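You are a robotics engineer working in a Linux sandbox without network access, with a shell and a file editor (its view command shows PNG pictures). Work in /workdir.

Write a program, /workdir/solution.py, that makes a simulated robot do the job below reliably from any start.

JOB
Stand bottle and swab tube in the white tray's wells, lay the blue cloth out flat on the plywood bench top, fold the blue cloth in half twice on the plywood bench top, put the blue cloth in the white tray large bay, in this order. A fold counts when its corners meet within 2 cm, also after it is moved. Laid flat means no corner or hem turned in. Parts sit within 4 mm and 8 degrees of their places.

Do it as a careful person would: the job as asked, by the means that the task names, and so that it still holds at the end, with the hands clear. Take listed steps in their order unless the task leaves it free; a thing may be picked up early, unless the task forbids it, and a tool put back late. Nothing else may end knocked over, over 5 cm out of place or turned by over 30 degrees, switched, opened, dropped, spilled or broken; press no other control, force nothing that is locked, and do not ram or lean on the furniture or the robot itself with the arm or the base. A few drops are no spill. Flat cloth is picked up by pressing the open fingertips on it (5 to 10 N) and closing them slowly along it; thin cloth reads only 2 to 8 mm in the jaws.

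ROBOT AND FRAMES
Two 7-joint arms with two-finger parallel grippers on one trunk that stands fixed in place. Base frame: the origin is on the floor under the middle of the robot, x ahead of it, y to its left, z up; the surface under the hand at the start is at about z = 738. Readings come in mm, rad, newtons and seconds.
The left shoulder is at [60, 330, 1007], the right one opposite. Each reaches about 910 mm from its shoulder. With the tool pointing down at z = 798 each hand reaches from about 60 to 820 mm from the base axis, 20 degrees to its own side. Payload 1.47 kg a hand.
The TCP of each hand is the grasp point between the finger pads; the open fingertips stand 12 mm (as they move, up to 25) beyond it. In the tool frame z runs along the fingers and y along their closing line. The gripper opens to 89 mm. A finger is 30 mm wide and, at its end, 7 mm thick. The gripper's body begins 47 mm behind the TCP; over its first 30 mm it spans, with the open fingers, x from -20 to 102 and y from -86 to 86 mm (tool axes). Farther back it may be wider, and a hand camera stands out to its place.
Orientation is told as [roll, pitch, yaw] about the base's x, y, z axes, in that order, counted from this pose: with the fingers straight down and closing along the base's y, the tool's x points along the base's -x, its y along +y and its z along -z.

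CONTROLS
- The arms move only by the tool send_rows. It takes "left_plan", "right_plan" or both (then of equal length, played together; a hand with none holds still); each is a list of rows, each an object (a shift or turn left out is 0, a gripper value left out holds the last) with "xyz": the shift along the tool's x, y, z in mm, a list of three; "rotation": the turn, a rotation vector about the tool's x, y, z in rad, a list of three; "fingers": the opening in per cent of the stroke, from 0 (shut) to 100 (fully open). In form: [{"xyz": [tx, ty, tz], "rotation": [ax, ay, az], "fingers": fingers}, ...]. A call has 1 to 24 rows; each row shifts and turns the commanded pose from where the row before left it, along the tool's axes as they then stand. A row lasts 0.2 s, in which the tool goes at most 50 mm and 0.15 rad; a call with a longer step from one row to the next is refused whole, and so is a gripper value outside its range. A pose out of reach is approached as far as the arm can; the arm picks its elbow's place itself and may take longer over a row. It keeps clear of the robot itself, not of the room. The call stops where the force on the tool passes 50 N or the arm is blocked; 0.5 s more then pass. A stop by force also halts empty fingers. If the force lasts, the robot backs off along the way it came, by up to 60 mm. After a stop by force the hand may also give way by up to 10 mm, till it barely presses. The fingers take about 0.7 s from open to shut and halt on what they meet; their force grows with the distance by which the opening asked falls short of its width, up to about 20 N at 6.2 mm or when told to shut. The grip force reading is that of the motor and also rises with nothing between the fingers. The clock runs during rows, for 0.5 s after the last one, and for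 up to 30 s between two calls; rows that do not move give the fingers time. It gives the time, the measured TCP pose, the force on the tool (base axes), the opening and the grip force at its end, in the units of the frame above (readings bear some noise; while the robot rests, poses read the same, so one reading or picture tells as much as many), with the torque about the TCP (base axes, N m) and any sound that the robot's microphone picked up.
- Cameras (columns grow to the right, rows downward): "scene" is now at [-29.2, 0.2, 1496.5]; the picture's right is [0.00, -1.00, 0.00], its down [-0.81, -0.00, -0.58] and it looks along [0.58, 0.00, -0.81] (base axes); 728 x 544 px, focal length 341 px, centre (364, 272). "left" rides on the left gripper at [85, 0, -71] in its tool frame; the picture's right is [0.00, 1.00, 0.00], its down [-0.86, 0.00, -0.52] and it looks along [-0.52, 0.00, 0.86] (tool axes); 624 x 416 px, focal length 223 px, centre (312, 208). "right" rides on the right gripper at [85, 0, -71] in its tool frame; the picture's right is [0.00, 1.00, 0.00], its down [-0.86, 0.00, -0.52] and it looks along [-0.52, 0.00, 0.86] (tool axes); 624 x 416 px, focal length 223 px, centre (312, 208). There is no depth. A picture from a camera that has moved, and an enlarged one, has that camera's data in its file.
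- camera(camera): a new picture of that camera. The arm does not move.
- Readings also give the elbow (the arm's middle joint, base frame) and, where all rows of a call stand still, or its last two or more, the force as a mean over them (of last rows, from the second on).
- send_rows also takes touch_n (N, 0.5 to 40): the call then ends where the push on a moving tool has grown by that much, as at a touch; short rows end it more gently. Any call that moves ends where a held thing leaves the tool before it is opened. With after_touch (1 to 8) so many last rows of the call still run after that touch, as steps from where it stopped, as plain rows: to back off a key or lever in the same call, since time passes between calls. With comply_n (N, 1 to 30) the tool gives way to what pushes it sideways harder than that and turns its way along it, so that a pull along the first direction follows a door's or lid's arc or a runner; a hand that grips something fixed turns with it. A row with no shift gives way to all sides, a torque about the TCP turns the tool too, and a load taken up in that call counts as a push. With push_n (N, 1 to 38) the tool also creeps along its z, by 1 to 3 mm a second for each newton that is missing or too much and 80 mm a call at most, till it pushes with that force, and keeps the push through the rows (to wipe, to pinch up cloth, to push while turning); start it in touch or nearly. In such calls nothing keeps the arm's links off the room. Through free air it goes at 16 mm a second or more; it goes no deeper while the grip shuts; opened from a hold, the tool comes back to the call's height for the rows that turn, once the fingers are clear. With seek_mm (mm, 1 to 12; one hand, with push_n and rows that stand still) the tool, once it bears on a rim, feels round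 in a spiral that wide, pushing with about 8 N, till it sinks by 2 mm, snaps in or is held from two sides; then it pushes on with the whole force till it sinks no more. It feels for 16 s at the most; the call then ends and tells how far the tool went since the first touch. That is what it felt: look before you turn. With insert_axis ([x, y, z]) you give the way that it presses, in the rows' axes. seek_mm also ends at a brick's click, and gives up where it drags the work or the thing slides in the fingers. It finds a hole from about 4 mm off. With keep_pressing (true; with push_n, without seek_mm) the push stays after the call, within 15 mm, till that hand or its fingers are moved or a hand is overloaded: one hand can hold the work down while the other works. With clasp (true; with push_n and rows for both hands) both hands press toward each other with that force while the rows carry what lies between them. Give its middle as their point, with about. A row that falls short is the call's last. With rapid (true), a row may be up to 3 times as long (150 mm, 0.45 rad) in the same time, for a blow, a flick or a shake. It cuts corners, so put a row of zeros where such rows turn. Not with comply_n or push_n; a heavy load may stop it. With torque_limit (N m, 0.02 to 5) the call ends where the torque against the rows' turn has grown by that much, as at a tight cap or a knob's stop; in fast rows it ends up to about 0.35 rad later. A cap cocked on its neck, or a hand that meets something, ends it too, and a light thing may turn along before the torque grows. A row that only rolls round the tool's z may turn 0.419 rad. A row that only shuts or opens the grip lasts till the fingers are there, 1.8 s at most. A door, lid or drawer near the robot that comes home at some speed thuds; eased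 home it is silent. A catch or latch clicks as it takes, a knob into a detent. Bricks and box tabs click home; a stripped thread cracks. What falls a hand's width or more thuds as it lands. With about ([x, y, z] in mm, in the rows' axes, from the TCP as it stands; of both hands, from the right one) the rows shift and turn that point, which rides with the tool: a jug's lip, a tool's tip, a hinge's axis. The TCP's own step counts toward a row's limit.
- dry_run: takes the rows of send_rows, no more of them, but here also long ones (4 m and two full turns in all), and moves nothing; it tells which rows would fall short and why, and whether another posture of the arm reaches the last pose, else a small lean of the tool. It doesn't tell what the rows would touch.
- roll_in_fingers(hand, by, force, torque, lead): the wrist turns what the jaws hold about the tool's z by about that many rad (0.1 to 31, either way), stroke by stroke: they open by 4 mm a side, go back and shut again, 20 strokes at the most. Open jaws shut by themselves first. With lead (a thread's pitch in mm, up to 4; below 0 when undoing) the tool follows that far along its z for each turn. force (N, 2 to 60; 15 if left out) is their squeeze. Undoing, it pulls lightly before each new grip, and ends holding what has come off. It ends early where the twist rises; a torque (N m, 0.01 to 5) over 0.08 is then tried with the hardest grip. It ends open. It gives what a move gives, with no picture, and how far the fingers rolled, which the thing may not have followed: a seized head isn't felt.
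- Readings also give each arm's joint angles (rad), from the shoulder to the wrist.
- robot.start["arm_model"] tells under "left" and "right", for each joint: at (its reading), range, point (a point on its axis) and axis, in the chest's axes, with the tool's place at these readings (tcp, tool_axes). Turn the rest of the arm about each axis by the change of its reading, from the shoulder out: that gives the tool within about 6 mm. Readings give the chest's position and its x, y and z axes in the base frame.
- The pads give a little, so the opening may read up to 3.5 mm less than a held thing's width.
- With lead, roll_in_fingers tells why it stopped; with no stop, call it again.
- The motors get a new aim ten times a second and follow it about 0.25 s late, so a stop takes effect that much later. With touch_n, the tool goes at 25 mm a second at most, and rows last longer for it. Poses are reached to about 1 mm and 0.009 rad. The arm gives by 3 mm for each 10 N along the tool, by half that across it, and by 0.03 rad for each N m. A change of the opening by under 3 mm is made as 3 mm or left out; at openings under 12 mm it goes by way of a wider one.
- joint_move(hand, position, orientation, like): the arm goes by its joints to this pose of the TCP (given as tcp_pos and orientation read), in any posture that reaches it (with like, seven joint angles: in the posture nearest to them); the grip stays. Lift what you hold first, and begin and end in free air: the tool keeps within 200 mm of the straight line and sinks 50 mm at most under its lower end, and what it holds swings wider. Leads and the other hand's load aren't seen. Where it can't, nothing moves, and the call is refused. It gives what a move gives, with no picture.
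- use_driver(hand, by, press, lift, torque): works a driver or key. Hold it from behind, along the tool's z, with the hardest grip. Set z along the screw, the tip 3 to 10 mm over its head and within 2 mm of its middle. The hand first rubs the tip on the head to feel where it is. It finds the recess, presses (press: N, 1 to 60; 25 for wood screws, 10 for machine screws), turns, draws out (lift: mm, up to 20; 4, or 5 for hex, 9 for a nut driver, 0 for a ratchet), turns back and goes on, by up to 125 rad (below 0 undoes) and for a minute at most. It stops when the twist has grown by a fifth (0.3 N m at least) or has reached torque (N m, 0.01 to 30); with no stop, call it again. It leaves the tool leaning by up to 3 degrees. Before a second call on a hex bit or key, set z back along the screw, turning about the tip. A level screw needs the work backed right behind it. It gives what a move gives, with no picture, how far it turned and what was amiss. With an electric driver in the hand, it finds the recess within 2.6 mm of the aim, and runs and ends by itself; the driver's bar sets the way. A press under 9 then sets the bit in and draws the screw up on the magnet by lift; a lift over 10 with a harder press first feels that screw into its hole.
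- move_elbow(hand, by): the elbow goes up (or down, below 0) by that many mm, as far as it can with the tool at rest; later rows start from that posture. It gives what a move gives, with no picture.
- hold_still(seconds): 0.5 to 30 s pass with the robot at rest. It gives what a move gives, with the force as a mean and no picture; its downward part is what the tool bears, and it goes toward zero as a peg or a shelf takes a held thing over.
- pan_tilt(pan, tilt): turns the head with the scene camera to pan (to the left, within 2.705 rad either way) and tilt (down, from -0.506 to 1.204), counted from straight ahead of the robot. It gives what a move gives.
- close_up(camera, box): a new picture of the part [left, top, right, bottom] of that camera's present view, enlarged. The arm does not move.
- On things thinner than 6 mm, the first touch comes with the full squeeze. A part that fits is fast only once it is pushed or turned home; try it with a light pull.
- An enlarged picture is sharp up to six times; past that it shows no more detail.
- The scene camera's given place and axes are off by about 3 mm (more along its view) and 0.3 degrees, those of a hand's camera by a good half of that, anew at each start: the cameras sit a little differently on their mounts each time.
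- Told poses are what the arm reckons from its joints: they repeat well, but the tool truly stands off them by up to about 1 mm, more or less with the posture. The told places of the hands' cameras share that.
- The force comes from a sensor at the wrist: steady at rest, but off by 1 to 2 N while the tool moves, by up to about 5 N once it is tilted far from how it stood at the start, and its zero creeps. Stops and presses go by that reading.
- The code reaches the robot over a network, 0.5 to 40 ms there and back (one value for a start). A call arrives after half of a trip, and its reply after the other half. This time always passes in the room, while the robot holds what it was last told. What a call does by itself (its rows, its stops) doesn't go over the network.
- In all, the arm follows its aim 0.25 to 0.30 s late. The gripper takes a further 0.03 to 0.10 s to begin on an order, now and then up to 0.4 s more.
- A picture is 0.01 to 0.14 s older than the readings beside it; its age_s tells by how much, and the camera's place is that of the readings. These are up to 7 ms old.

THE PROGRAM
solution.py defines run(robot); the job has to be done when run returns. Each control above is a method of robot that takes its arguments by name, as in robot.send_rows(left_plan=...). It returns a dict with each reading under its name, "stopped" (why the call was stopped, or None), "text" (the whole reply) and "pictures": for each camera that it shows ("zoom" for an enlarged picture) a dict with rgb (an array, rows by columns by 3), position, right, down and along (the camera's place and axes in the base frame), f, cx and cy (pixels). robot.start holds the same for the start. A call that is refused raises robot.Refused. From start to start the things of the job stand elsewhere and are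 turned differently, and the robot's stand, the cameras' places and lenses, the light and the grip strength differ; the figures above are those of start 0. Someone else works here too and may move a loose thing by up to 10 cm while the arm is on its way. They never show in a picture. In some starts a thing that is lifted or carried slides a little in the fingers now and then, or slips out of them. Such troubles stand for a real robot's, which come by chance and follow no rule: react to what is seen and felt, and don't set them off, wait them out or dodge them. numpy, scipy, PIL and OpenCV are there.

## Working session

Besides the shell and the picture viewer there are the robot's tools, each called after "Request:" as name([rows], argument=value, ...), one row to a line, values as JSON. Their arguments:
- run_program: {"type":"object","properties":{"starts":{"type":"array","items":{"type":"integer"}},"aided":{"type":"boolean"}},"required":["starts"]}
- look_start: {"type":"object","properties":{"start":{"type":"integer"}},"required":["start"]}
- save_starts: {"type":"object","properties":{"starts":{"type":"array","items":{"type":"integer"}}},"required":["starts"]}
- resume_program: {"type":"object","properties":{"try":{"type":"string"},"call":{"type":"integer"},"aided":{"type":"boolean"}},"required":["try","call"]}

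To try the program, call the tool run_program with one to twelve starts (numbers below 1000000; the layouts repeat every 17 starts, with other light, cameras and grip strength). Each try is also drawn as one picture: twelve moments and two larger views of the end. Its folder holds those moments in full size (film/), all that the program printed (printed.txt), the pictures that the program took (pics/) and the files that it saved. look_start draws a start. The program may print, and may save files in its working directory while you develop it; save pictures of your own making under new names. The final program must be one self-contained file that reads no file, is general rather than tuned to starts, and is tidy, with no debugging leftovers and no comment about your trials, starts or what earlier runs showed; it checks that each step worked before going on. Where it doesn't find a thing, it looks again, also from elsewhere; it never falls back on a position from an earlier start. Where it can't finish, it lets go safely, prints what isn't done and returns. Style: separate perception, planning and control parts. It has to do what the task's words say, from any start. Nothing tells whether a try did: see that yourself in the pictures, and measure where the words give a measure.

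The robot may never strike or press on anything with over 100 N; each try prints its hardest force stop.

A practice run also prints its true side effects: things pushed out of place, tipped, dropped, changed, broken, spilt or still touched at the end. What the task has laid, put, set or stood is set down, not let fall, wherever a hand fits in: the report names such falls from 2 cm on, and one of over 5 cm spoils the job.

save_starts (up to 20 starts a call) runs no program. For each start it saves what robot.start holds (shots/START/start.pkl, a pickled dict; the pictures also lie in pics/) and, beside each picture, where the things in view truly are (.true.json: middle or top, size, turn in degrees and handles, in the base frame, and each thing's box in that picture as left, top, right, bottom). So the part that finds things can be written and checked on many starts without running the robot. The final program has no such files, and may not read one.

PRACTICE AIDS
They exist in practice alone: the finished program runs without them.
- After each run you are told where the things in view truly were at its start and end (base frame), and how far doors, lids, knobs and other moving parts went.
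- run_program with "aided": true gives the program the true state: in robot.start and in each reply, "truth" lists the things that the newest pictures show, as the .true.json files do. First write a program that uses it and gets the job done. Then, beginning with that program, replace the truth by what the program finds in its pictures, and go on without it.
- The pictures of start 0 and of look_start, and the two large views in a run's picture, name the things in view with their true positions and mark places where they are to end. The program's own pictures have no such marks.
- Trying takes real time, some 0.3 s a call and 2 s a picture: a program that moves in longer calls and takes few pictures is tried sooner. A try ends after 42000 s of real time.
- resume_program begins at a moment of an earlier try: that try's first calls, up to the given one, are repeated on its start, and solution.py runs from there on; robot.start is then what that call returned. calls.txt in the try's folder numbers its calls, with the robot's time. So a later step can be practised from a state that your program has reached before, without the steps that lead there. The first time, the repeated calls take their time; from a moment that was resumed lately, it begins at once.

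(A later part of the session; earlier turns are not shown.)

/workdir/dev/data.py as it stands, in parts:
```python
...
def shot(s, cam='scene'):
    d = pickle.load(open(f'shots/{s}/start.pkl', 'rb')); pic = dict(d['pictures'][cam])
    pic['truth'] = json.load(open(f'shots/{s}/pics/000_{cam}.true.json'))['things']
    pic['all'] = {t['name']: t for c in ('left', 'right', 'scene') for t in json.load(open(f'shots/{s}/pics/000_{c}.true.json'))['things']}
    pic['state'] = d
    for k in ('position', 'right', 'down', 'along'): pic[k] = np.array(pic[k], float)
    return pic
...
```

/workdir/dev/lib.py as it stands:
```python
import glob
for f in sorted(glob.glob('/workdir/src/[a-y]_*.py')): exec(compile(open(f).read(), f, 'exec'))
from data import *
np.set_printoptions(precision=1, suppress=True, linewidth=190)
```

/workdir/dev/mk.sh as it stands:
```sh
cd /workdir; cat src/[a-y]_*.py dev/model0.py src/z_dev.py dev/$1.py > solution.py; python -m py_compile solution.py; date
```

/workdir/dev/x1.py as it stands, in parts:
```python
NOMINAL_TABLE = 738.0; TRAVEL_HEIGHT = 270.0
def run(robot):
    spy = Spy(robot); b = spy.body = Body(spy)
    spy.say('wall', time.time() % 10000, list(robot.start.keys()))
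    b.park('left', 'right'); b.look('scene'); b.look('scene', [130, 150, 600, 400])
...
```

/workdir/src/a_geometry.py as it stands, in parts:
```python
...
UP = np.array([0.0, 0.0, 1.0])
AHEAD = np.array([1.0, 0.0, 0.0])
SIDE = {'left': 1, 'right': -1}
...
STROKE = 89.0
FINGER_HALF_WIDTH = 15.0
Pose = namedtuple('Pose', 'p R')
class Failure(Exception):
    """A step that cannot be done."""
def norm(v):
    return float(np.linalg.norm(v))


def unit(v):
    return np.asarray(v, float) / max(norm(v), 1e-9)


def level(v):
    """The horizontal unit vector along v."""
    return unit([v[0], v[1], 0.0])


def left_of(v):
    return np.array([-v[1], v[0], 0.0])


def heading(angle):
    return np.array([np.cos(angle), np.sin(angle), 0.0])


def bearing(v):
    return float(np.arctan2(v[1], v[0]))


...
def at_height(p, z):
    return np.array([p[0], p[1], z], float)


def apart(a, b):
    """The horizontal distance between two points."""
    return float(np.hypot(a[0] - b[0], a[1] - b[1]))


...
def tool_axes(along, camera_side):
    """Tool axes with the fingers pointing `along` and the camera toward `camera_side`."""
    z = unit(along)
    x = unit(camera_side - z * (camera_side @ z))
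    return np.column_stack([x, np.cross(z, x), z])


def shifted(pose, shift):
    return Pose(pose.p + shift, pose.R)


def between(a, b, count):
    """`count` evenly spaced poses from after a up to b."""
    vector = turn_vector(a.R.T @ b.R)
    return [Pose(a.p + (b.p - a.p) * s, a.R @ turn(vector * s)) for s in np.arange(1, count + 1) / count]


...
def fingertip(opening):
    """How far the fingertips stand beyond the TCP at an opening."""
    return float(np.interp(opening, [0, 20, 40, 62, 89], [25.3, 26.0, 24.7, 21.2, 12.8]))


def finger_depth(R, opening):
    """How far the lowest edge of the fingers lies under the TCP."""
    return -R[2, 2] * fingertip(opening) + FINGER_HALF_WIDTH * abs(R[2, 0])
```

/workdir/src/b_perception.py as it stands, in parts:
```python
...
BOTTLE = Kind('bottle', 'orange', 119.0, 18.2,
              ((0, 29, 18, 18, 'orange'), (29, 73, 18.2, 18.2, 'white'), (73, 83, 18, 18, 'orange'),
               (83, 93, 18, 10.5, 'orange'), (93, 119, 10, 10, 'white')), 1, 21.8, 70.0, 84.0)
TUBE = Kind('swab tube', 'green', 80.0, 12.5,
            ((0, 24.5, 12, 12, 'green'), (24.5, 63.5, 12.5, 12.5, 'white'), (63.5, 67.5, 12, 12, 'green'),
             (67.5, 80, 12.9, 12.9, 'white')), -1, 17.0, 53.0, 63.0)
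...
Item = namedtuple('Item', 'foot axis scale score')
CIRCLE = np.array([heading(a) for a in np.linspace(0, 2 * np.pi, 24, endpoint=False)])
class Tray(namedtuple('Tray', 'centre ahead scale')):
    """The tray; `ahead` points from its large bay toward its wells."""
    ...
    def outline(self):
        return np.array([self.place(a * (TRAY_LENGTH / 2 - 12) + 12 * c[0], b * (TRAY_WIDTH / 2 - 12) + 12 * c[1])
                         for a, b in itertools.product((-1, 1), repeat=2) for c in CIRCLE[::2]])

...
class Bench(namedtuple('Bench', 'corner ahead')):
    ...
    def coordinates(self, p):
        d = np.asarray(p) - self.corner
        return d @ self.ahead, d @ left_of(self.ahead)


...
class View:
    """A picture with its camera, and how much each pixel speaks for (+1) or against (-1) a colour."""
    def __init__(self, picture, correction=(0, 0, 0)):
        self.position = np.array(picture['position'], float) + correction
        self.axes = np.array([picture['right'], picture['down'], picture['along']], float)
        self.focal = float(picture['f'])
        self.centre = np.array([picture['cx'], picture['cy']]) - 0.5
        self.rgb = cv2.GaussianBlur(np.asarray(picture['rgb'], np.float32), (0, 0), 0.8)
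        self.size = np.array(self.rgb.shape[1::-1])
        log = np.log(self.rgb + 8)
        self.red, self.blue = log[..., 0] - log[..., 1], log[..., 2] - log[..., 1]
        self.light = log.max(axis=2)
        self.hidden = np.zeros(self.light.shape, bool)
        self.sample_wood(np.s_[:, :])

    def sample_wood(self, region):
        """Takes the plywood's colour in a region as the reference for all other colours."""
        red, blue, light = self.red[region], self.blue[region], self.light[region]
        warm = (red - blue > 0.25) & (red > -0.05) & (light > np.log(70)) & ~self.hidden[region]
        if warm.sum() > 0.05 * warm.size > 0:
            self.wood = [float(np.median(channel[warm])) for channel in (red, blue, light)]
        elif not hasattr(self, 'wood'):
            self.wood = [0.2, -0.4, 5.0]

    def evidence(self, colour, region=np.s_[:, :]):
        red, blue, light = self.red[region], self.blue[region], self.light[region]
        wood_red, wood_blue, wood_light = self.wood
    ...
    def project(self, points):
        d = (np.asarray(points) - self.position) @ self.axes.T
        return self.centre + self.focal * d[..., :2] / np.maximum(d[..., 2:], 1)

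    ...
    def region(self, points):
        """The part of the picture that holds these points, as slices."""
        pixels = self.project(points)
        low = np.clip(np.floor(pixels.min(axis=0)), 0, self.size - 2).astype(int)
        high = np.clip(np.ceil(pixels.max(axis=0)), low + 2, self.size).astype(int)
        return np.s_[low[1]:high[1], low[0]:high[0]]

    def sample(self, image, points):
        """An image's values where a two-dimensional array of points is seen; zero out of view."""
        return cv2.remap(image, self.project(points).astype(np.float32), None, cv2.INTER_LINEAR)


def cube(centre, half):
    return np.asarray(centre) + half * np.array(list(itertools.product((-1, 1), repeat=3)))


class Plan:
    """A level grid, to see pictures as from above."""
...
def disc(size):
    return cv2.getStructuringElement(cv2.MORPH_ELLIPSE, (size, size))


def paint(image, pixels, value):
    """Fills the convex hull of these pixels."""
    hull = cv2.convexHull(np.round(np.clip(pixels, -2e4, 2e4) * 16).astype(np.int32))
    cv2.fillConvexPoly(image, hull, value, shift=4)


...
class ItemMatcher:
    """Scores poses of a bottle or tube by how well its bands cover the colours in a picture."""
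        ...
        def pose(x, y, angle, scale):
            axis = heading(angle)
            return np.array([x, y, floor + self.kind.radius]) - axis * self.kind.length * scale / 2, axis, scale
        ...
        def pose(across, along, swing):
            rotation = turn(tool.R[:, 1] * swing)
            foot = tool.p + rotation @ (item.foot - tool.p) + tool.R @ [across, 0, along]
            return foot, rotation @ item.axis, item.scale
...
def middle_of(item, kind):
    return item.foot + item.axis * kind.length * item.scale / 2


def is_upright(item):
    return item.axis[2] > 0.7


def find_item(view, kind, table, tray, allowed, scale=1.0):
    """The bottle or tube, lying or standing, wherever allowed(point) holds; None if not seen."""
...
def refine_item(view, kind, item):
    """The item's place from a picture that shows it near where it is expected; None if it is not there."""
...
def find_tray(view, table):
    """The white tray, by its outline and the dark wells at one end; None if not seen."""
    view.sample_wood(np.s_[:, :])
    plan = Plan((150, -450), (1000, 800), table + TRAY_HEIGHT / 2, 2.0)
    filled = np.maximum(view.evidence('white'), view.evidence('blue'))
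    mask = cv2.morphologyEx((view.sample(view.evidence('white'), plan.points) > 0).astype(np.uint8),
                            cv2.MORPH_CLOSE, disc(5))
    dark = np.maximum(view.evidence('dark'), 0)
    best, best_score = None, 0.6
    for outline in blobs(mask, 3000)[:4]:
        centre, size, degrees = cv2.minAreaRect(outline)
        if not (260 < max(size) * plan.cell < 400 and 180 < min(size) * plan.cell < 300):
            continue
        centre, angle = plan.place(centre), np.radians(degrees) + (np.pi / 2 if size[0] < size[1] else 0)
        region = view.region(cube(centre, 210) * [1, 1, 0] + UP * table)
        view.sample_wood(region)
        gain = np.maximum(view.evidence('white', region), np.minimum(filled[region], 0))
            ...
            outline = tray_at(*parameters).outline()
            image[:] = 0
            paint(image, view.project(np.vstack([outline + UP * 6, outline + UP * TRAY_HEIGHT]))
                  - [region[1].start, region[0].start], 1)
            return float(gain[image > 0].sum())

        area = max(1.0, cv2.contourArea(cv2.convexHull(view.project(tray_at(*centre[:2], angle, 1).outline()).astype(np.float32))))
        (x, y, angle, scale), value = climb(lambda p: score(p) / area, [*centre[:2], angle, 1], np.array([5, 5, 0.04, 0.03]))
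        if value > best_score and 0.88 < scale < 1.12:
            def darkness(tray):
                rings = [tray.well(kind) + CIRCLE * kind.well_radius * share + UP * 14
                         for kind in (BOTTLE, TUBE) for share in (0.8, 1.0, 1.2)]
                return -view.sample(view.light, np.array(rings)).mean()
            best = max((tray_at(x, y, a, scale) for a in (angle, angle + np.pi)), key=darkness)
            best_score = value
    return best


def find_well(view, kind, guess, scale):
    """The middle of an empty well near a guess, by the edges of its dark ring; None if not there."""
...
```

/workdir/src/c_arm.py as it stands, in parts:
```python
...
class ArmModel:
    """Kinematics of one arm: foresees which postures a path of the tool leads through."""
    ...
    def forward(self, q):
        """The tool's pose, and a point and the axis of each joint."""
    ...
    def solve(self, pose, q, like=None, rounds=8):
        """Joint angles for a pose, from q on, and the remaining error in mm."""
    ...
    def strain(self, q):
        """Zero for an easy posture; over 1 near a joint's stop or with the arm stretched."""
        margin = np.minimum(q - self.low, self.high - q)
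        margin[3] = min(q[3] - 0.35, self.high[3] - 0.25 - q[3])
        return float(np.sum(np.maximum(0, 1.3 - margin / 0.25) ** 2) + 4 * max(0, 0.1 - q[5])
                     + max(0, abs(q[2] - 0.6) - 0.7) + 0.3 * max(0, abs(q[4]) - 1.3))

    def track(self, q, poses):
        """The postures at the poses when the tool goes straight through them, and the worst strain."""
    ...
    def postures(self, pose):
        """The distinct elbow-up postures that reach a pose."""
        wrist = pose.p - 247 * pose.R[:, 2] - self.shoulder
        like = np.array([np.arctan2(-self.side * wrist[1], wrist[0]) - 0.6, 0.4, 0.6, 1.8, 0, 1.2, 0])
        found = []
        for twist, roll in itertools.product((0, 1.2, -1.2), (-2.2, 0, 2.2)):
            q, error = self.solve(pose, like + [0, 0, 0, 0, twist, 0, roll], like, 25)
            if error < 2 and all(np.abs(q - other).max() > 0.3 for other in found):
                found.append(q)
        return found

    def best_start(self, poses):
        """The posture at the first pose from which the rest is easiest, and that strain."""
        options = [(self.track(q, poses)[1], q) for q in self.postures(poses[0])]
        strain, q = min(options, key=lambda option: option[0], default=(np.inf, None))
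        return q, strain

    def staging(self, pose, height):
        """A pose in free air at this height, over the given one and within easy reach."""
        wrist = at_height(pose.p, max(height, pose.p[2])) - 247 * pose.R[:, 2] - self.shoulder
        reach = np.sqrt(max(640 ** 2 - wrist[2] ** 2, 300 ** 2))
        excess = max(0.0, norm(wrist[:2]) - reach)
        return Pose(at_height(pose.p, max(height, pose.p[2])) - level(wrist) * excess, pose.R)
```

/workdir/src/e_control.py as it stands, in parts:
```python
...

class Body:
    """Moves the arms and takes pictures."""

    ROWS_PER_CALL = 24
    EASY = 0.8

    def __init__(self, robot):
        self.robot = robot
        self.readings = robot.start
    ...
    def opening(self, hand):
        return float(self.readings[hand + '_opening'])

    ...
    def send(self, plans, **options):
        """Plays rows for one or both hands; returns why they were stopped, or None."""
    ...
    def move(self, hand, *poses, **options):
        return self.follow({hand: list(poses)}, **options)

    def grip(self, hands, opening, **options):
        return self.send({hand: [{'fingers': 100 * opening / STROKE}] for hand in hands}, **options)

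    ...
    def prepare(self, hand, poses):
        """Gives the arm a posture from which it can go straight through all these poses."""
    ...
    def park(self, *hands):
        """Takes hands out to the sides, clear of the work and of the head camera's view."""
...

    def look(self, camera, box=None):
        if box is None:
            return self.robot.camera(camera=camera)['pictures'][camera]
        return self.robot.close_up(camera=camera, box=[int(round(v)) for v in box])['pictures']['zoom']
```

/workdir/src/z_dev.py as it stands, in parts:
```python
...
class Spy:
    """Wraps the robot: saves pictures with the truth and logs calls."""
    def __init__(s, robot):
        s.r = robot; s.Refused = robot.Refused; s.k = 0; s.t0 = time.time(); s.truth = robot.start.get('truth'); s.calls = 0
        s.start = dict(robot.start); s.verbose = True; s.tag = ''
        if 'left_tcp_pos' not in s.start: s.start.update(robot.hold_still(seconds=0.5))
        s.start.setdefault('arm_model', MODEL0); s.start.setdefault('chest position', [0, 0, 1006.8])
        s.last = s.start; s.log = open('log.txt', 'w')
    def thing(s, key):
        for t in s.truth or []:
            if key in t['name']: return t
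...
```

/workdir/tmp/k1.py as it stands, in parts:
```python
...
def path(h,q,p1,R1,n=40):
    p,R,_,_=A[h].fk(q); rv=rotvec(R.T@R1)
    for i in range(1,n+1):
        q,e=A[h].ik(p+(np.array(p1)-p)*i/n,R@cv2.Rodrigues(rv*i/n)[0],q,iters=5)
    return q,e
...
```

```bash
cd /workdir; python - <<'E'
import re
s=open('src/b_perception.py').read()
s=s.replace('''        self.hidden = np.zeros(self.light.shape, bool)
        self.sample_wood(np.s_[:, :])
''','''        self.hidden = np.zeros(self.light.shape, bool)
        self.sample_wood(np.s_[:, :])

    def hide_gripper(self, tool):
        """Leaves the hand's own black fingers and white body out of all evidence."""
        body, fingers = np.zeros((2,) + self.light.shape, np.uint8)
        def box(front, half, ends):
            return self.project(tool.p + np.array(list(itertools.product((-20, front), (-half, half), ends))) @ tool.R.T)
        paint(body, box(24, 90, (-90, -44)), 1)
        paint(fingers, box(19, 90, (-50, 30)), 1)
        black = (self.light < self.wood[2] - 0.55) & (np.abs(self.red - 0.1) < 0.27) & (self.blue < 0.12)
        self.hidden = cv2.dilate(body | (fingers & black), disc(3)) > 0
        self.sample_wood(np.s_[:, :])
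''')
s=s.replace('''    dark = np.maximum(view.evidence('dark'), 0)
''','')
s=s.replace('''        if value > best_score and 0.88 < scale < 1.12:
''','''        around = Tray(np.array([x, y, table]), heading(angle), 1.2 * scale).outline()
        on_wood = np.mean(view.sample(view.red - view.blue, around[None]) > 0.2) > 0.5
        if value > best_score and 0.88 < scale < 1.12 and on_wood:
''')
s+='''
def fingertip_error(view, tool):
    """How far the camera truly sits from its told place, judged by the shut fingertips; None if unclear."""
    across, along = np.meshgrid(np.arange(-16, 16.01, 0.1), np.arange(-10, 14.01, 0.1))
    tip = tool.p + tool.R @ [FINGER_HALF_WIDTH, 0, fingertip(0)]
    light = view.sample(view.light, tip + across[..., None] * view.axes[0] + along[..., None] * view.axes[1])
    black = light < (np.percentile(light, 10) + np.percentile(light[:30], 50)) / 2
    rows = np.flatnonzero(black.sum(axis=1) > 60)
    if not len(rows) or not 30 < rows[0] < 170:
        return None
    band = black[rows[0] + 10:rows[0] + 60]
    sideways = np.median([(across[0, row][0] + across[0, row][-1]) / 2 for row in band if row.any()])
    error = -sideways * view.axes[0] - along[rows[0], 0] * view.axes[1]
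    return error if norm(error) < 7 else None


def free_spot(view, bench, wish, clearance):
    """The point of bare plywood nearest to `wish` that has this much room round it."""
    plan = Plan(wish - 300, wish + 300, bench.corner[2], 4.0)
    view.sample_wood(view.region(plan.points[::20, ::20].reshape(-1, 3)))
    bare = cv2.morphologyEx((view.sample(view.evidence('wood'), plan.points) > 0).astype(np.uint8), cv2.MORPH_CLOSE, disc(3))
    bare[np.minimum(*bench.coordinates(plan.points)) < 0] = 0
    room = cv2.distanceTransform(bare, cv2.DIST_L2, 5) * plan.cell
    cost = np.linalg.norm(plan.points - wish, axis=2) + 20 * np.maximum(clearance - room, 0)
    return plan.points[np.unravel_index(cost.argmin(), cost.shape)]


def cloth_near(view, point, reach):
    """Whether blue cloth shows within reach of a point."""
    rings = np.array([point + CIRCLE * r for r in np.linspace(0, reach, 6)])
    return np.mean(view.sample(view.evidence('blue'), rings) > 0.5) > 0.03

'''
open('src/b_perception.py','w').write(s)

s=open('src/c_arm.py').read()
s=s.replace('''        """Zero for an easy posture; over 1 near a joint's stop or with the arm stretched."""
        margin = np.minimum(q - self.low, self.high - q)
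        margin[3] = min(q[3] - 0.35, self.high[3] - 0.25 - q[3])
        return float(np.sum(np.maximum(0, 1.3 - margin / 0.25) ** 2) + 4 * max(0, 0.1 - q[5])
                     + max(0, abs(q[2] - 0.6) - 0.7) + 0.3 * max(0, abs(q[4]) - 1.3))
''','''        """Zero for an easy posture; over 1 near a joint's stop, stretched, or with the elbow low or inward."""
        margin = np.minimum(q - self.low, self.high - q)
        margin[3] = min(q[3] - 0.35, self.high[3] - 0.25 - q[3])
        elbow = self.forward(q)[1][3] - self.shoulder
        return float(np.sum(np.maximum(0, 1.3 - margin / 0.25) ** 2) + 4 * max(0, 0.1 - q[5])
                     + 0.3 * max(0, abs(q[4]) - 1.3) + max(0, 90 - elbow[2]) / 100
                     + max(0, -self.side * elbow[1] - 0.6 * max(elbow[0], 0) - 60) / 100)
''')
s=s.replace('''        like = np.array([np.arctan2(-self.side * wrist[1], wrist[0]) - 0.6, 0.4, 0.6, 1.8, 0, 1.2, 0])
        found = []
        for twist, roll in itertools.product((0, 1.2, -1.2), (-2.2, 0, 2.2)):
            q, error = self.solve(pose, like + [0, 0, 0, 0, twist, 0, roll], like, 25)
''','''        inward = np.arctan2(-self.side * wrist[1], wrist[0])
        found = []
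        for swivel, roll in itertools.product((0.6, -0.3, 1.3), (-2.2, 0, 2.2)):
            like = np.array([inward - swivel, 0.4, swivel, 1.8, 0, 1.2, roll])
            q, error = self.solve(pose, like, like, 25)
''')
s=s.replace('''        options = [(self.track(q, poses)[1], q) for q in self.postures(poses[0])]
        strain, q = min(options, key=lambda option: option[0], default=(np.inf, None))
        return q, strain
''','''        best, least = None, np.inf
        for q in self.postures(poses[0]):
            strain = self.track(q, poses)[1]
            if strain < least - 0.15:
                best, least = q, strain
            if least < 0.15:
                break
        return best, least
''')
open('src/c_arm.py','w').write(s)

s=open('src/e_control.py').read()
s=s[:s.index('    def look(self')]+'''    def touch_down(self, hand, depth, force=3.0):
        """Lowers a hand gently by up to `depth`; tells whether it met something."""
        stop = self.move(hand, shifted(self.pose(hand), -UP * depth), step=3.0, touch_n=force)
        return stop is not None and not has_slipped(stop)


def has_slipped(stop):
    return stop is not None and 'left the tool' in stop


class Eyes:
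    """Takes pictures of given places, with what is known of the cameras' errors taken out."""

    def __init__(self, robot, body):
        self.robot, self.body = robot, body
        self.at_start = {name: View(picture) for name, picture in robot.start['pictures'].items()}
        self.tool_at_start = {hand: body.pose(hand) for hand in SIDE}
        self.corrections = {name: np.zeros(3) for name in ('scene', 'left', 'right')}

    def box(self, camera, points):
        view = self.at_start[camera]
        if camera in SIDE:
            now, then = self.body.pose(camera), self.tool_at_start[camera]
            points = then.p + (points - now.p) @ now.R @ then.R.T
        pixels = view.project(points)
        middle = (pixels.min(axis=0) + pixels.max(axis=0)) / 2
        share = np.clip((np.ptp(pixels, axis=0) / view.size).max(), 0.2, 1)
        low = np.clip(middle - view.size * share / 2, 0, view.size * (1 - share))
        return [int(v) for v in np.r_[low, low + view.size * share]]

    def look(self, camera, points=None):
        """A view from a camera, enlarged on these points if any are given."""
        if points is None:
            picture = self.robot.camera(camera=camera)['pictures'][camera]
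        else:
            picture = self.robot.close_up(camera=camera, box=self.box(camera, np.asarray(points)))['pictures']['zoom']
        if camera not in SIDE:
            return View(picture, self.corrections[camera])
        tool = self.body.pose(camera)
        view = View(picture, tool.R @ self.corrections[camera])
        view.hide_gripper(tool)
        return view

    def calibrate(self, hand):
        """Corrects a hand camera's place by the shut fingertips, seen against the plywood."""
        tool = self.body.pose(hand)
        error = fingertip_error(self.look(hand, cube(tool.p + tool.R[:, 2] * 20, 40)), tool)
        if error is not None:
            self.corrections[hand] += tool.R.T @ error

'''
s=s.replace("class Body:","TRAVEL_HEIGHT = 270.0\n\n\nclass Body:")
open('src/e_control.py','w').write(s)

s=open('src/z_dev.py').read()
s=s.replace("        s.start.setdefault('arm_model'","        if len(s.start.get('pictures') or {}) < 3: s.start['pictures'] = {c: robot.camera(camera=c)['pictures'][c] for c in ('scene', 'left', 'right')}\n        s.start.setdefault('arm_model'")
open('src/z_dev.py','w').write(s)
E
cat > src/d_plan_items.py <<'E'

SIDE_GRASP_TILT = np.radians(50)
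Uprighting = namedtuple('Uprighting', 'hand grasp spot toward poses')


def side_grasp(kind, item):
    """A grasp of a lying item that leans in from the cap's end, so that it leans down when the item stands."""
    R = tool_axes(-np.cos(SIDE_GRASP_TILT) * UP - np.sin(SIDE_GRASP_TILT) * item.axis, UP)
    floor = item.foot[2] - kind.radius
    point = item.foot + item.axis * kind.side_grip * item.scale
    return Pose(at_height(point, floor + finger_depth(R, 2 * kind.radius) + 2.0), R)


def in_tool(item, tool):
    return item._replace(foot=tool.R.T @ (item.foot - tool.p), axis=tool.R.T @ item.axis)


def in_base(item, tool):
    return item._replace(foot=tool.p + tool.R @ item.foot, axis=tool.R @ item.axis)


def carrying(held, foot, axis, closing):
    """The tool's pose that gives a held item this foot and axis, with the fingers closing along `closing`."""
    def frame(along, across):
        return np.column_stack([along, across, np.cross(along, across)])
    R = frame(axis, closing) @ frame(unit(held.axis * [1, 0, 1]), np.array([0.0, 1.0, 0.0])).T
    return Pose(foot - R @ held.foot, R)


def uprighting_poses(kind, held, grasp, spot, toward):
    """Low over the bench to a spot, and there up about the item's foot."""
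    closing = left_of(toward)
    lift = UP * 34
    poses = [shifted(grasp, lift)]
    for angle in (0.3, 0.9, np.pi / 2):
        axis = toward * np.cos(angle) + UP * np.sin(angle)
        poses.append(carrying(held, spot + UP * (24 + (kind.radius + 8) * np.cos(angle)), axis, closing))
    return poses


def plan_uprighting(arms, kind, item, spot, table):
    """Which hand takes a lying item, and toward where it points when it stands the item on the spot."""
    grasp = side_grasp(kind, item)
    held = in_tool(item, grasp)
    options = []
    for hand, swing in itertools.product(('right', 'left'), (0, -0.5, 0.5)):
        arm = arms[hand]
        toward = heading(bearing(spot - arm.shoulder) + swing)
        hover = shifted(grasp, UP * 70)
        poses = [hover, grasp] + uprighting_poses(kind, held, grasp, spot, toward)
        strain = arm.best_start([arm.staging(hover, table + TRAVEL_HEIGHT)] + poses)[1]
        options.append((strain + 0.3 * abs(swing), Uprighting(hand, grasp, spot, toward, poses)))
        if strain < 0.5:
            break
    strain, plan = min(options, key=lambda option: option[0])
    return plan if strain < 10 else None


def top_grasp(kind, item, camera_side):
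    return Pose(item.foot + UP * kind.top_grip * item.scale, tool_axes(-UP, camera_side))

E
cat > tmp/t2.py <<'E'
import sys,time; sys.path.insert(0,'dev')
from lib import *
for s in range(17):
    p=shot(s); st=p['state']; arms={h:ArmModel(h,st['arm_model'][h],np.array(st['chest position'])) for h in SIDE}
    bay=thing(p,'large bay'); Z=thing(p,'bench')['top'][2]; fw=heading(np.radians(bay['yaw']+90)); spot=at_height(np.array(bay['top'])-left_of(fw)*260+fw*60,Z)
    o=''
    for k,n in((BOTTLE,'bottle'),(TUBE,'tube')):
        t=thing(p,n); a=heading(np.radians(t['yaw']+90)); it=Item(np.array(t['centre'])-a*k.length/2,a,1,1); t0=time.time()
        pl=plan_uprighting(arms,k,it,spot,Z)
        if pl is None: o+=' NONE'; continue
        q,sr=arms[pl.hand].best_start([arms[pl.hand].staging(pl.poses[0],Z+270)]+pl.poses); Q=arms[pl.hand].track(q,pl.poses)[0]
        o+=' | %s %.1f %.1fs %s %s'%(pl.hand,sr,time.time()-t0,Q[1],Q[-1])
    print(s,o)
for pos in ((400,-200),(480,0),(450,150)):
  o=''
  for yaw in range(0,360,30):
    a=heading(np.radians(yaw)); it=Item(np.array([*pos,Z+18])-a*60,a,1,1); pl=plan_uprighting(arms,BOTTLE,it,spot,Z); o+=' %d:%s'%(yaw,pl.hand if pl else None)
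  print(pos,o)
E
python tmp/t2.py
```

```text
0  NONE NONE
1  NONE NONE
2  NONE NONE
3  | left 0.5 0.3s [ 0.5  1.3  0.5  0.9  0.2  1.6 -2.2] [ 0.3  0.1  0.3  2.5 -1.7  0.4 -1. ] | left 0.9 0.3s [ 0.5  1.5  1.   0.8 -0.3  1.6 -1.9] [-0.9  0.5  1.3  2.5 -2.3  0.3 -1.3]
4  | left 0.6 0.3s [ 0.6  1.3  0.6  0.7 -0.1  1.9 -2.5] [ 0.4  0.2 -0.   2.3 -1.7  0.3 -1. ] | left 0.2 0.3s [ 0.4  1.2  0.5  1.1  0.3  1.4 -2.1] [ 0.6  0.2 -0.2  2.3 -1.8  0.3 -0.9]
5  NONE NONE
6  NONE NONE
7  NONE NONE
8  NONE NONE
9  NONE NONE
10  NONE NONE
11  | left 0.8 0.3s [ 0.4  1.1  0.6  1.2  0.3  1.4 -2.2] [ 0.5  0.2 -0.   2.3 -1.6  0.3 -1.1] NONE
12  | left 0.2 0.3s [ 0.4  1.2  0.5  1.   0.1  1.6 -2.3] [ 0.3  0.1  0.1  2.4 -1.7  0.3 -1. ] | left 0.2 0.3s [ 0.4  1.2  0.6  1.1  0.3  1.3 -2. ] [ 0.4  0.2  0.   2.4 -1.8  0.3 -0.9]
13  NONE NONE
14  | left 0.1 0.2s [ 0.4  1.2  0.5  1.1  0.2  1.5 -2.3] [ 0.6  0.2  0.   2.4 -1.7  0.3 -1. ] NONE
15  | left 0.6 0.3s [ 0.5  1.3  0.5  0.8 -0.   1.8 -2.4] [ 0.2  0.1  0.2  2.5 -1.8  0.4 -0.9] | left 1.4 0.3s [ 0.5  1.5  1.   0.5 -0.3  1.7 -2. ] [-1.1  0.5  1.3  2.5 -2.3  0.4 -1.3]
16  NONE NONE
(400, -200)  0:None 30:left 60:left 90:left 120:left 150:left 180:left 210:left 240:None 270:None 300:None 330:None
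(480, 0)  0:left 30:left 60:left 90:left 120:left 150:left 180:left 210:left 240:left 270:left 300:None 330:None
(450, 150)  0:left 30:left 60:left 90:left 120:left 150:left 180:left 210:left 240:left 270:left 300:left 330:left
```

```bash
cd /workdir; cat > tmp/t3.py <<'E'
import sys,time; sys.path.insert(0,'dev')
from lib import *
p=shot(0); st=p['state']; arms={h:ArmModel(h,st['arm_model'][h],np.array(st['chest position'])) for h in SIDE}
bay=thing(p,'large bay'); Z=thing(p,'bench')['top'][2]; fw=heading(np.radians(bay['yaw']+90)); spot=at_height(np.array(bay['top'])-left_of(fw)*260+fw*60,Z)
k=BOTTLE; t=thing(p,'bottle'); a=heading(np.radians(t['yaw']+90)); it=Item(np.array(t['centre'])-a*k.length/2,a,1,1)
g=side_grasp(k,it); held=in_tool(it,g); arm=arms['right']; toward=heading(bearing(spot-arm.shoulder))
poses=[arm.staging(g,Z+270),shifted(g,UP*70),g]+uprighting_poses(k,held,g,spot,toward)
for q in poses: print(q.p,q.R[:,2].round(2).tolist(),q.R[:,0].round(2).tolist())
for q in arm.postures(poses[0]):
    print('start',q)
    for ps in poses:
        Q,s=arm.track(q,[ps]); q=Q[0]; print('    ',q,'%.1f'%s,arm.forward(q)[1][3])
E
python tmp/t3.py; grep -A3 "joint_move\|^[5-9] \|^1[0-9] " runs/014_start1/log.txt | grep "right \[" | head -14
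```

```text
[ 391.4 -199.5 1008. ] [-0.76, 0.11, -0.64] [-0.64, 0.09, 0.77]
[ 391.4 -199.5  838.3] [-0.76, 0.11, -0.64] [-0.64, 0.09, 0.77]
[ 391.4 -199.5  768.3] [-0.76, 0.11, -0.64] [-0.64, 0.09, 0.77]
[ 391.4 -199.5  802.3] [-0.76, 0.11, -0.64] [-0.64, 0.09, 0.77]
[546.6  90.6 818.5] [-0.41, -0.35, -0.84] [-0.64, -0.55, 0.54]
[524.7  71.7 840.2] [0.02, 0.02, -1.0] [-0.76, -0.65, -0.03]
[490.   41.7 832. ] [0.49, 0.42, -0.77] [-0.58, -0.5, -0.64]
start [-0.4  0.3  0.6  1.7  0.2  2.  -2.7]
     [-0.4  0.3  0.6  1.7  0.2  2.  -2.7] 0.0 [ 196.6 -348.6 1270.6]
     [-0.3  0.6  0.6  1.9  0.1  1.6 -2.7] 0.0 [ 251.5 -362.1 1232.4]
     [-0.3  0.7  0.5  1.9 -0.   1.4 -2.7] 0.0 [ 282.8 -365.9 1201. ]
     [-0.3  0.6  0.6  1.9  0.   1.5 -2.7] 0.0 [ 267.6 -364.7 1217.4]
     [ 0.6  1.3  0.4  0.5 -0.3  2.  -3. ] 86.7 [ 287.9 -143.6 1051.1]
     [ 0.3  0.7  0.5  1.6 -0.4  1.  -2.9] 0.6 [ 256.2 -238.3 1211. ]
     [ 1.   0.4 -0.5  2.4 -0.6 -0.3 -2.5] 1.8 [ 162.  -206.9 1257.9]
start [ 0.5  0.3 -0.3  1.7  0.3  2.1 -2.9]
     [ 0.5  0.3 -0.3  1.7  0.3  2.1 -2.9] 0.3 [ 184.9 -286.3 1273.5]
     [ 0.5  0.5 -0.3  1.9  0.4  1.7 -3. ] 1.2 [ 232.3 -261.2 1239.6]
     [ 0.4  0.6 -0.2  1.9  0.4  1.5 -3. ] 18.7 [ 262.4 -253.7 1211.4]
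     [ 0.4  0.6 -0.2  1.9  0.4  1.6 -3. ] 1.3 [ 248.1 -260.1 1226.7]
     [ 0.7  1.2 -0.   0.5  0.   1.9 -3. ] 94.4 [ 285.1 -140.3 1051. ]
     [ 0.6  0.6  0.2  1.6 -0.1  0.9 -3. ] 28.8 [ 230.  -209.2 1219.2]
     [ 0.8  0.4 -0.2  2.4 -0.3 -0.3 -2.9] 2.1 [ 170.  -221.9 1261.4]
start [-0.8  0.7  1.3  1.7 -0.1  2.  -2.3]
     [-0.8  0.7  1.3  1.7 -0.1  2.  -2.3] 0.0 [ 227.3 -438.6 1227.8]
     [-0.7  0.9  1.1  1.9 -0.3  1.6 -2.4] 0.0 [ 269.9 -455.8 1176.4]
     [-0.7  1.   1.   1.9 -0.4  1.5 -2.4] 0.0 [ 292.6 -456.2 1143.2]
     [-0.7  0.9  1.1  1.9 -0.3  1.6 -2.4] 0.0 [ 281.5 -456.4 1160.4]
     [ 0.6  1.3  0.6  0.5 -0.5  2.  -2.9] 83.5 [ 290.4 -146.8 1051.1]
     [ 0.1  0.8  0.8  1.6 -0.6  1.1 -2.8] 0.1 [ 285.7 -269.5 1191.2]
     [ 0.2  0.4  0.4  2.1 -2.1  0.  -1.2] 0.6 [ 216.9 -277.3 1254.2]
       right [447.3, -288.2, 902.6] F [-0.7, 0.8, 0.0] o 52.0 0.0 q [2.3, -1.1, -1.8, 1.6, -0.4, 2.0, -2.3]
       right [447.0, -288.2, 902.7] F [-1.0, 0.8, -0.1] o 52.0 0.1 q [2.3, -1.1, -1.8, 1.6, -0.4, 2.0, -2.3]
       right [447.4, -290.1, 812.9] F [-1.0, 0.9, -0.4] o 52.0 0.1 q [2.3, -1.2, -1.9, 1.6, -0.6, 1.9, -2.4]
       right [447.6, -288.6, 773.5] F [-1.0, 0.7, 0.6] o 52.0 0.0 q [2.3, -1.2, -2.0, 1.6, -0.6, 1.8, -2.4]
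       right [447.5, -288.6, 773.8] F [-0.8, 1.0, 0.5] o 34.7 27.4 q [2.3, -1.2, -2.0, 1.6, -0.6, 1.8, -2.4]
       right [525.5, -48.1, 841.8] F [-0.5, 0.4, -1.4] o 34.4 27.2 q [2.3, -1.0, -1.8, 2.3, -2.0, 0.7, -1.8]
       right [524.3, -48.3, 820.3] F [-0.7, 0.7, -1.8] o 34.4 27.5 q [2.3, -1.0, -1.8, 2.3, -2.1, 0.7, -1.8]
       right [524.8, -48.0, 813.8] F [-0.4, 0.3, 0.1] o 34.4 27.5 q [2.3, -1.0, -1.8, 2.3, -2.1, 0.7, -1.8]
       right [524.9, -48.1, 813.8] F [-0.4, 0.3, -0.1] o 43.6 0.1 q [2.3, -1.0, -1.8, 2.3, -2.1, 0.7, -1.8]
       right [524.9, -48.1, 813.8] F [-0.3, 0.2, -0.1] o 65.5 0.2 q [2.3, -1.0, -1.8, 2.3, -2.1, 0.7, -1.8]
       right [472.2, -79.0, 842.8] F [-0.4, 0.1, -0.9] o 65.5 0.1 q [2.1, -0.9, -1.7, 2.5, -2.1, 0.6, -1.7]
       right [330.3, -479.7, 1013.4] F [0.0, 0.1, 0.4] o 65.5 0.0 q [-1.1, -0.7, 0.4, 2.4, 0.3, 1.3, -1.6]
       right [330.1, -480.3, 1012.2] F [-0.5, 0.2, -0.3] o 65.5 0.1 q [-1.1, -0.6, 0.4, 2.4, 0.3, 1.3, -1.6]
       right [453.4, -370.1, 1013.4] F [-1.4, 1.0, 0.1] o 65.5 0.2 q [-0.6, 0.6, 0.6, 1.3, -0.1, 2.2, -2.8]
```

```bash
cd /workdir; python - <<'E'
s=open('src/d_plan_items.py').read()
a=s.index('def uprighting_poses'); b=s.index('def plan_uprighting')
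s=s[:a]+'''def uprighting_poses(kind, held, grasp, spot, toward):
    """Low over the bench to a spot, turning the item upright on the way."""
    lifted = shifted(grasp, UP * 36)
    upright = carrying(held, spot + UP * 24, UP, left_of(toward))
    poses = [lifted] + between(lifted, upright, 4)
    for index in (1, 2, 3):
        foot = in_base(held, poses[index]).foot
        poses[index] = shifted(poses[index], UP * max(0, spot[2] + 30 + kind.radius - foot[2]))
    return poses


'''+s[b:]
s=s.replace("(0, -0.5, 0.5)","(0.5, -0.5, 0, 1, -1)").replace("strain + 0.3 * abs(swing)","strain")
open('src/d_plan_items.py','w').write(s)
s=open('src/c_arm.py').read()
s=s.replace("4 * max(0, 0.1 - q[5])","3 * max(0, 0.35 - max(q[5], 0))")
open('src/c_arm.py','w').write(s)
E
python tmp/t2.py
```

```text
0  | right 0.1 0.1s [-0.3  0.7  0.5  1.9 -0.   1.4 -2.7] [ 0.4  0.4  0.3  2.2 -1.6  0.4 -1.2] | right 0.4 0.1s [-0.9  1.   1.   1.8 -0.5  1.6 -2.5] [-0.6  1.   1.1  2.2 -1.6  0.2 -2.8]
1  | right 0.2 0.1s [-0.8  1.2  1.1  1.6 -0.5  1.8 -2.4] [-0.9  1.2  1.3  2.2 -1.6  0.5 -2.8] | right 0.4 0.1s [-1.   1.2  1.1  1.6 -0.6  1.8 -2.5] [-0.9  1.3  1.3  2.2 -1.7  0.5 -2.8]
2  | right 0.0 0.1s [-0.1  0.9  0.6  1.5 -0.2  1.6 -2.7] [ 0.6  0.5  0.2  2.  -1.5  0.4 -1.3] | right 0.1 0.1s [-0.3  0.8  0.6  1.6 -0.2  1.6 -2.7] [ 0.6  0.5  0.2  2.  -1.5  0.4 -1.3]
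3  | right 0.1 0.1s [-0.1  0.7  0.5  1.9 -0.1  1.5 -2.8] [ 0.4  0.3  0.4  2.2 -1.6  0.4 -1.1] | right 0.1 0.1s [-0.7  0.8  1.   2.2 -0.4  1.5 -2.6] [ 0.2  0.4  0.7  2.3 -1.8  0.5 -1.1]
4  | right 0.1 0.1s [-0.1  0.7  0.5  2.   0.3  1.2 -2.5] [ 0.8  0.6 -0.   1.8 -1.3  0.3 -1.5] | right 0.1 0.1s [-0.4  1.2  1.1  1.6 -0.7  1.8 -2.6] [ 0.   0.9  1.   1.9 -1.8  0.8 -1.4]
5  | right 0.3 0.1s [-0.6  1.1  1.1  1.7 -0.5  1.7 -2.3] [-0.6  1.1  1.3  2.1 -1.5  0.4 -2.9] | right 0.2 0.1s [-0.8  1.1  1.1  1.7 -0.5  1.7 -2.4] [-0.6  1.1  1.2  2.1 -1.6  0.4 -2.8]
6  | right 0.3 0.1s [-0.   1.2  0.6  1.  -0.2  1.9 -2.7] [ 0.6  0.6  0.2  1.8 -1.3  0.4 -1.5] | right 0.5 0.5s [-0.3  1.4  1.2  1.2 -0.8  2.1 -2.7] [-0.1  1.   1.1  1.8 -1.9  1.  -1.5]
7  | right 0.0 0.1s [-0.   1.   0.6  1.3 -0.2  1.8 -2.7] [ 0.6  0.6  0.2  1.8 -1.4  0.4 -1.5] | right 0.0 0.1s [-0.3  0.9  0.6  1.5 -0.1  1.7 -2.7] [ 0.6  0.6  0.2  1.8 -1.4  0.4 -1.4]
8  | right 0.2 0.1s [-0.6  1.2  1.1  1.6 -0.6  1.8 -2.5] [-0.7  1.2  1.3  2.2 -1.7  0.5 -2.8] | right 0.3 0.1s [-0.8  1.1  1.1  1.8 -0.7  1.8 -2.6] [-0.7  1.2  1.2  2.2 -1.7  0.4 -2.8]
9  | right 0.1 0.1s [-0.2  0.7  0.5  1.9  0.   1.5 -2.7] [ 0.6  0.4  0.2  2.1 -1.5  0.4 -1.3] | right 0.1 0.1s [-0.4  0.6  0.5  2.   0.1  1.4 -2.7] [ 0.6  0.4  0.2  2.1 -1.6  0.4 -1.2]
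10  | right 0.4 0.1s [-0.6  1.2  1.1  1.5 -0.6  1.8 -2.4] [-0.7  1.3  1.4  2.2 -1.7  0.5 -2.8] | right 0.2 0.1s [-0.6  1.2  1.1  1.5 -0.9  2.  -2.7] [-0.3  0.8  1.3  2.2 -1.9  1.  -1.3]
11  | right 0.1 0.1s [-0.   0.8  0.6  1.6 -0.2  1.6 -2.8] [ 0.6  0.5  0.2  1.9 -1.4  0.4 -1.4] | right 0.1 0.1s [-0.4  0.7  0.5  1.9  0.   1.4 -2.7] [ 0.6  0.5  0.1  1.9 -1.5  0.4 -1.3]
12  | right 0.0 0.1s [ 0.   0.9  0.6  1.5 -0.1  1.7 -2.7] [ 0.7  0.5  0.2  1.9 -1.4  0.4 -1.4] | right 0.1 0.1s [-0.5  1.1  1.1  1.7 -0.7  1.8 -2.6] [ 0.1  0.8  0.9  1.9 -1.8  0.8 -1.4]
13  | right 0.0 0.1s [-0.1  1.1  0.6  1.3 -0.1  1.7 -2.6] [ 0.7  0.5  0.2  1.9 -1.4  0.4 -1.4] | right 0.2 0.1s [-0.1  1.   0.6  1.4 -0.3  1.8 -2.8] [ 0.6  0.6  0.3  1.9 -1.5  0.4 -1.3]
14  | right 0.1 0.1s [-0.1  0.7  0.5  1.9 -0.   1.4 -2.7] [ 0.6  0.4  0.2  2.1 -1.6  0.4 -1.2] | right 0.2 0.1s [-0.7  1.1  1.   1.8 -0.5  1.7 -2.5] [-0.6  1.1  1.2  2.1 -1.6  0.3 -2.8]
15  | right 0.0 0.1s [-0.1  0.7  0.5  1.9  0.2  1.3 -2.6] [ 0.8  0.5  0.1  2.  -1.4  0.4 -1.3] | right 0.2 0.1s [-0.2  0.7  0.5  1.9 -0.1  1.5 -2.8] [ 0.7  0.5  0.1  2.  -1.5  0.4 -1.2]
16  | right 0.2 0.1s [-0.6  1.1  1.   1.7 -0.4  1.6 -2.4] [-0.6  1.   1.2  2.2 -1.5  0.3 -2.8] | right 0.2 0.1s [-0.6  1.1  1.1  1.7 -0.6  1.8 -2.5] [-0.7  1.2  1.3  2.2 -1.7  0.4 -2.8]
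(400, -200)  0:right 30:right 60:right 90:right 120:right 150:left 180:left 210:left 240:right 270:right 300:right 330:right
(480, 0)  0:right 30:left 60:left 90:right 120:right 150:right 180:right 210:right 240:right 270:right 300:right 330:right
(450, 150)  0:left 30:left 60:left 90:left 120:left 150:right 180:right 210:right 240:left 270:right 300:right 330:right
```

```bash
cd /workdir; cat > src/f_job_items.py <<'E'

# ======================================================================================
# The job
# ======================================================================================

def note(*words):
    """Progress and findings, for whoever watches the robot."""
    print(*words)


class Workplace:
    """What is known of the bench and the tray; kept up to date from the head camera."""

    def __init__(self, robot):
        self.body = Body(robot)
        self.eyes = Eyes(robot, self.body)
        self.bench = self.tray = None

    def overview(self):
        """A look at the whole bench with the hands out of the way."""
        self.body.park('left', 'right')
        z = self.body.table
        reach = [[x, y, z] for x in (300, 860) for y in (-480, 560)]
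        for points in (reach, None, reach):
            view = self.eyes.look('scene', points)
            tray = find_tray(view, z)
            if tray is not None:
                self.tray = tray
                return view
        if self.tray is None:
            raise Failure('the tray is not in sight')
        return view

    def survey(self):
        """Finds bench and tray, feels the bench's height and checks the hand cameras."""
        body = self.body
        view = self.overview()
        self.find_bench()
        spot = free_spot(view, self.bench, self.tray.place(0, -250), 80)
        heights = []
        for hand in SIDE:
            pose = Pose(spot + UP * 120, tool_axes(-UP, -SIDE[hand] * left_of(AHEAD)))
            body.prepare(hand, [pose])
            body.move(hand, shifted(pose, UP * 60), pose, opening=0, settle=2)
            self.eyes.calibrate(hand)
            body.move(hand, shifted(pose, -UP * (100 - fingertip(0))), step=30)
            if body.touch_down(hand, 42):
                heights.append(body.pose(hand).p[2] - fingertip(0))
            body.park(hand)
        if not heights:
            raise Failure('the bench top could not be felt')
        body.table = min(heights) if np.ptp(heights) > 4 else float(np.mean(heights))
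        self.overview()
        self.find_bench()

    def find_bench(self):
        for _ in range(3):
            self.bench = find_bench(self.eyes.look('scene'), self.body.table, self.tray)
            if self.bench is not None:
                return
        raise Failure('the edges of the plywood top are not in sight')

    def on_bench(self, point):
        ahead, left = self.bench.coordinates(point)
        return -10 < ahead < 750 and -60 < left < 1150


class ItemTask:
    """Stands the bottle or the swab tube in its well."""

    def __init__(self, place, kind):
        self.place, self.body, self.eyes, self.kind = place, place.body, place.eyes, kind
        self.scale = 1.0

    def locate(self):
        view = self.place.overview()
        for _ in range(2):
            item = find_item(view, self.kind, self.body.table, self.place.tray, self.place.on_bench, self.scale)
            if item is not None:
                return view, item
            view = self.eyes.look('scene')
        return view, self.search_by_hand()

    def search_by_hand(self):
        """Looks down on the bench and into the tray with the hand cameras."""
        for hand, point in (('left', self.place.tray.centre), ('right', self.place.bench.place(250, 250))):
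            pose = self.body.arms[hand].staging(Pose(point, tool_axes(-UP, AHEAD)), self.body.table + TRAVEL_HEIGHT)
            self.body.prepare(hand, [pose])
            self.body.move(hand, pose, opening=STROKE, settle=1)
            item = find_item(self.eyes.look(hand), self.kind, self.body.table, self.place.tray,
                             self.place.on_bench, self.scale)
            self.body.park(hand)
            if item is not None:
                return item
        return None

    def is_seated(self, item):
        return item is not None and is_upright(item) and apart(item.foot, self.place.tray.well(self.kind)) < 13

    def run(self):
        for _ in range(10):
            view, item = self.locate()
            if self.is_seated(item):
                return True
            if item is None:
                note(f'The {self.kind.name} is not in sight.')
            elif is_upright(item):
                self.move_to_well(item)
            else:
                self.stand_up(view, item)
        return self.is_seated(self.locate()[1])

    def look_closer(self, hand, item):
        """Finds the item again with the camera of the hand that hovers over it."""
        view = self.eyes.look(hand, cube(middle_of(item, self.kind), 0.5 * self.kind.length + 10))
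        return view, refine_item(view, self.kind, item)

    def take(self, hand, item, grasp, clearance):
        """Lowers the open hand on an item and shuts it; the item in the tool's axes, or None."""
        body, width = self.body, 2 * self.kind.radius * self.scale
        body.move(hand, shifted(grasp, UP * clearance), step=20)
        stopped = body.move(hand, grasp, step=5, touch_n=6)
        if stopped and body.pose(hand).p[2] > grasp.p[2] + 4:
            return None
        body.grip([hand], 0)
        if abs(body.opening(hand) + 1 - width) > 4.5:
            body.grip([hand], width + 16)
            return None
        held = in_tool(item, body.pose(hand))
        axis = unit(held.axis * [1, 0, 1])
        return held._replace(foot=held.foot * [1, 0, 1], axis=axis)

    def check_hold(self, hand, held):
        """The item's place in the hand, taken from a picture if it has slid there."""
        tool = self.body.pose(hand)
        item = in_base(held, tool)
        middle, reach = middle_of(item, self.kind), 0.5 * self.kind.length + 15
        seen = ItemMatcher(self.eyes.look(hand, cube(middle, reach - 15)), self.kind, middle, reach).held(item, tool)
        note('held', in_tool(seen, tool).foot - held.foot, np.degrees(np.cross(item.axis, seen.axis) @ tool.R[:, 1]), seen.score)
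        slid = norm(seen.foot - item.foot) > 5 or norm(seen.axis - item.axis) > 0.1
        return in_tool(seen, tool) if slid and seen.score > 0.3 else held

    def set_down(self, hand, held, spot):
        """Stands the held item on the bench and opens the hand."""
        body = self.body
        pose = carrying(held, spot + UP * 14, UP, level(body.pose(hand).R[:, 1]))
        if not has_slipped(body.move(hand, pose, step=15)):
            body.touch_down(hand, 34)
        self.let_go(hand)

    def let_go(self, hand):
        width = 2 * self.kind.radius * self.scale
        self.body.send({hand: [{'fingers': 100 * (width + extra) / STROKE} for extra in (6, 22)]})

    def stand_up(self, view, item):
        """Takes the lying item, turns it upright and stands it beside the tray."""
        body, kind, place = self.body, self.kind, self.place
        spot = free_spot(view, place.bench, place.tray.place(30, -225), 75)
        plan = plan_uprighting(body.arms, kind, item, spot, body.table)
        if plan is None:
            raise Failure(f'the {kind.name} lies out of reach')
        hand, hover = plan.hand, plan.poses[0]
        body.prepare(hand, plan.poses)
        body.move(hand, body.arms[hand].staging(hover, body.table + 200), hover, opening=2 * kind.radius + 17, settle=1)
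        close_view, item = self.look_closer(hand, item)
        if item is None:
            return
        self.scale = float(np.clip(item.scale, 0.95, 1.05))
        covered = cloth_near(close_view, item.foot + item.axis * kind.length, 22)
        grasp = side_grasp(kind, item)
        held = self.take(hand, item, grasp, 45)
        if held is None:
            return
        grasp = body.pose(hand)
        way_out = [shifted(grasp, UP * 5), shifted(grasp, UP * 8 - item.axis * 50)] if covered else [grasp]
        poses = uprighting_poses(kind, held, way_out[-1], spot, plan.toward)
        if has_slipped(body.move(hand, *way_out, poses[0], step=15) or body.move(hand, *poses[1:], step=30, settle=1)):
            return
        self.set_down(hand, self.check_hold(hand, held), spot)
        body.move(hand, shifted(body.pose(hand), UP * 45 - plan.toward * 60), step=25)

    def move_to_well(self, item):
        """Takes the standing item from above and lowers it into its well."""
        body, kind, tray = self.body, self.kind, self.place.tray
        camera_side, width = -left_of(tray.ahead), 2 * kind.radius * self.scale
        clearance = (kind.length - kind.top_grip) * self.scale + 32
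        grasp = top_grasp(kind, item, camera_side)
        hover = shifted(grasp, UP * (clearance + 25))
        over_well = shifted(grasp, tray.well(kind) - item.foot + UP * 50)
        hand = min(SIDE, key=lambda h: body.arms[h].best_start([hover, grasp, over_well])[1] + (h == 'right'))
        body.prepare(hand, [hover, grasp, over_well])
        body.move(hand, body.arms[hand].staging(hover, body.table + 240), hover, opening=width + 34, settle=1)
        item = self.look_closer(hand, item)[1]
        held = item and self.take(hand, item, top_grasp(kind, item, camera_side), clearance)
        if held is None:
            return
        if not self.insert(hand, held) and body.opening(hand) > kind.radius:
            held = self.check_hold(hand, held)
            pose = carrying(held, at_height(item.foot, body.table + 48), UP, level(body.pose(hand).R[:, 1]))
            body.move(hand, Pose(at_height(body.pose(hand).p, pose.p[2]), pose.R), pose, step=25)
            self.set_down(hand, held, item.foot)
        body.move(hand, shifted(body.pose(hand), UP * clearance), step=20)

    def insert(self, hand, held):
        """Carries the item to its well and lets go of it there; tells whether that came about."""
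        body, kind, tray = self.body, self.kind, self.place.tray
        closing, well = level(body.pose(hand).R[:, 1]), tray.well(kind)

        def over(point, height):
            return carrying(held, at_height(point, body.table + height), UP, closing)

        for _ in range(3):
            path = over(in_base(held, body.pose(hand)).foot, 48), over(well - tray.ahead * 62, 48)
            if has_slipped(body.move(hand, path[0], step=15) or body.move(hand, path[1], step=30, settle=2)):
                return False
            seen = find_well(self.eyes.look(hand, cube(well + UP * 15, 45)), kind, well, tray.scale)
            note('well', seen, well)
            if seen is None:
                return False
            well, held = seen, self.check_hold(hand, held)
            if has_slipped(body.move(hand, over(well, 48), over(well, WELL_TOP + 12), step=20, settle=1)):
                return False
            seat = over(well, TRAY_FLOOR).p[2]
            body.touch_down(hand, WELL_TOP + 16, 2.5)
            note('touch', body.pose(hand).p - over(well, TRAY_FLOOR).p)
            if body.pose(hand).p[2] > seat + 3:
                body.send({hand: [{}, {}]}, push_n=6, seek_mm=6)
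                note('seek', body.pose(hand).p - over(well, TRAY_FLOOR).p)
            if body.opening(hand) < kind.radius:
                return False
            if body.pose(hand).p[2] < seat + 9:
                self.let_go(hand)
                return True
        return False

E
cat > dev/x2.py <<'E'
def run(robot):
    global note
    spy = Spy(robot); note = spy.say
    place = Workplace(spy); spy.body = place.body
    place.survey(); note('table', place.body.table, spy.thing('bench'), place.eyes.corrections)
    ok = []
    for kind in (BOTTLE, TUBE):
        ok.append(ItemTask(place, kind).run())
    print('RESULT', ok, round(spy.last['time']), 'wall', round(time.time() - spy.t0))
E
sh dev/mk.sh x2
```

```text
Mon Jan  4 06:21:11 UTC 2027
```

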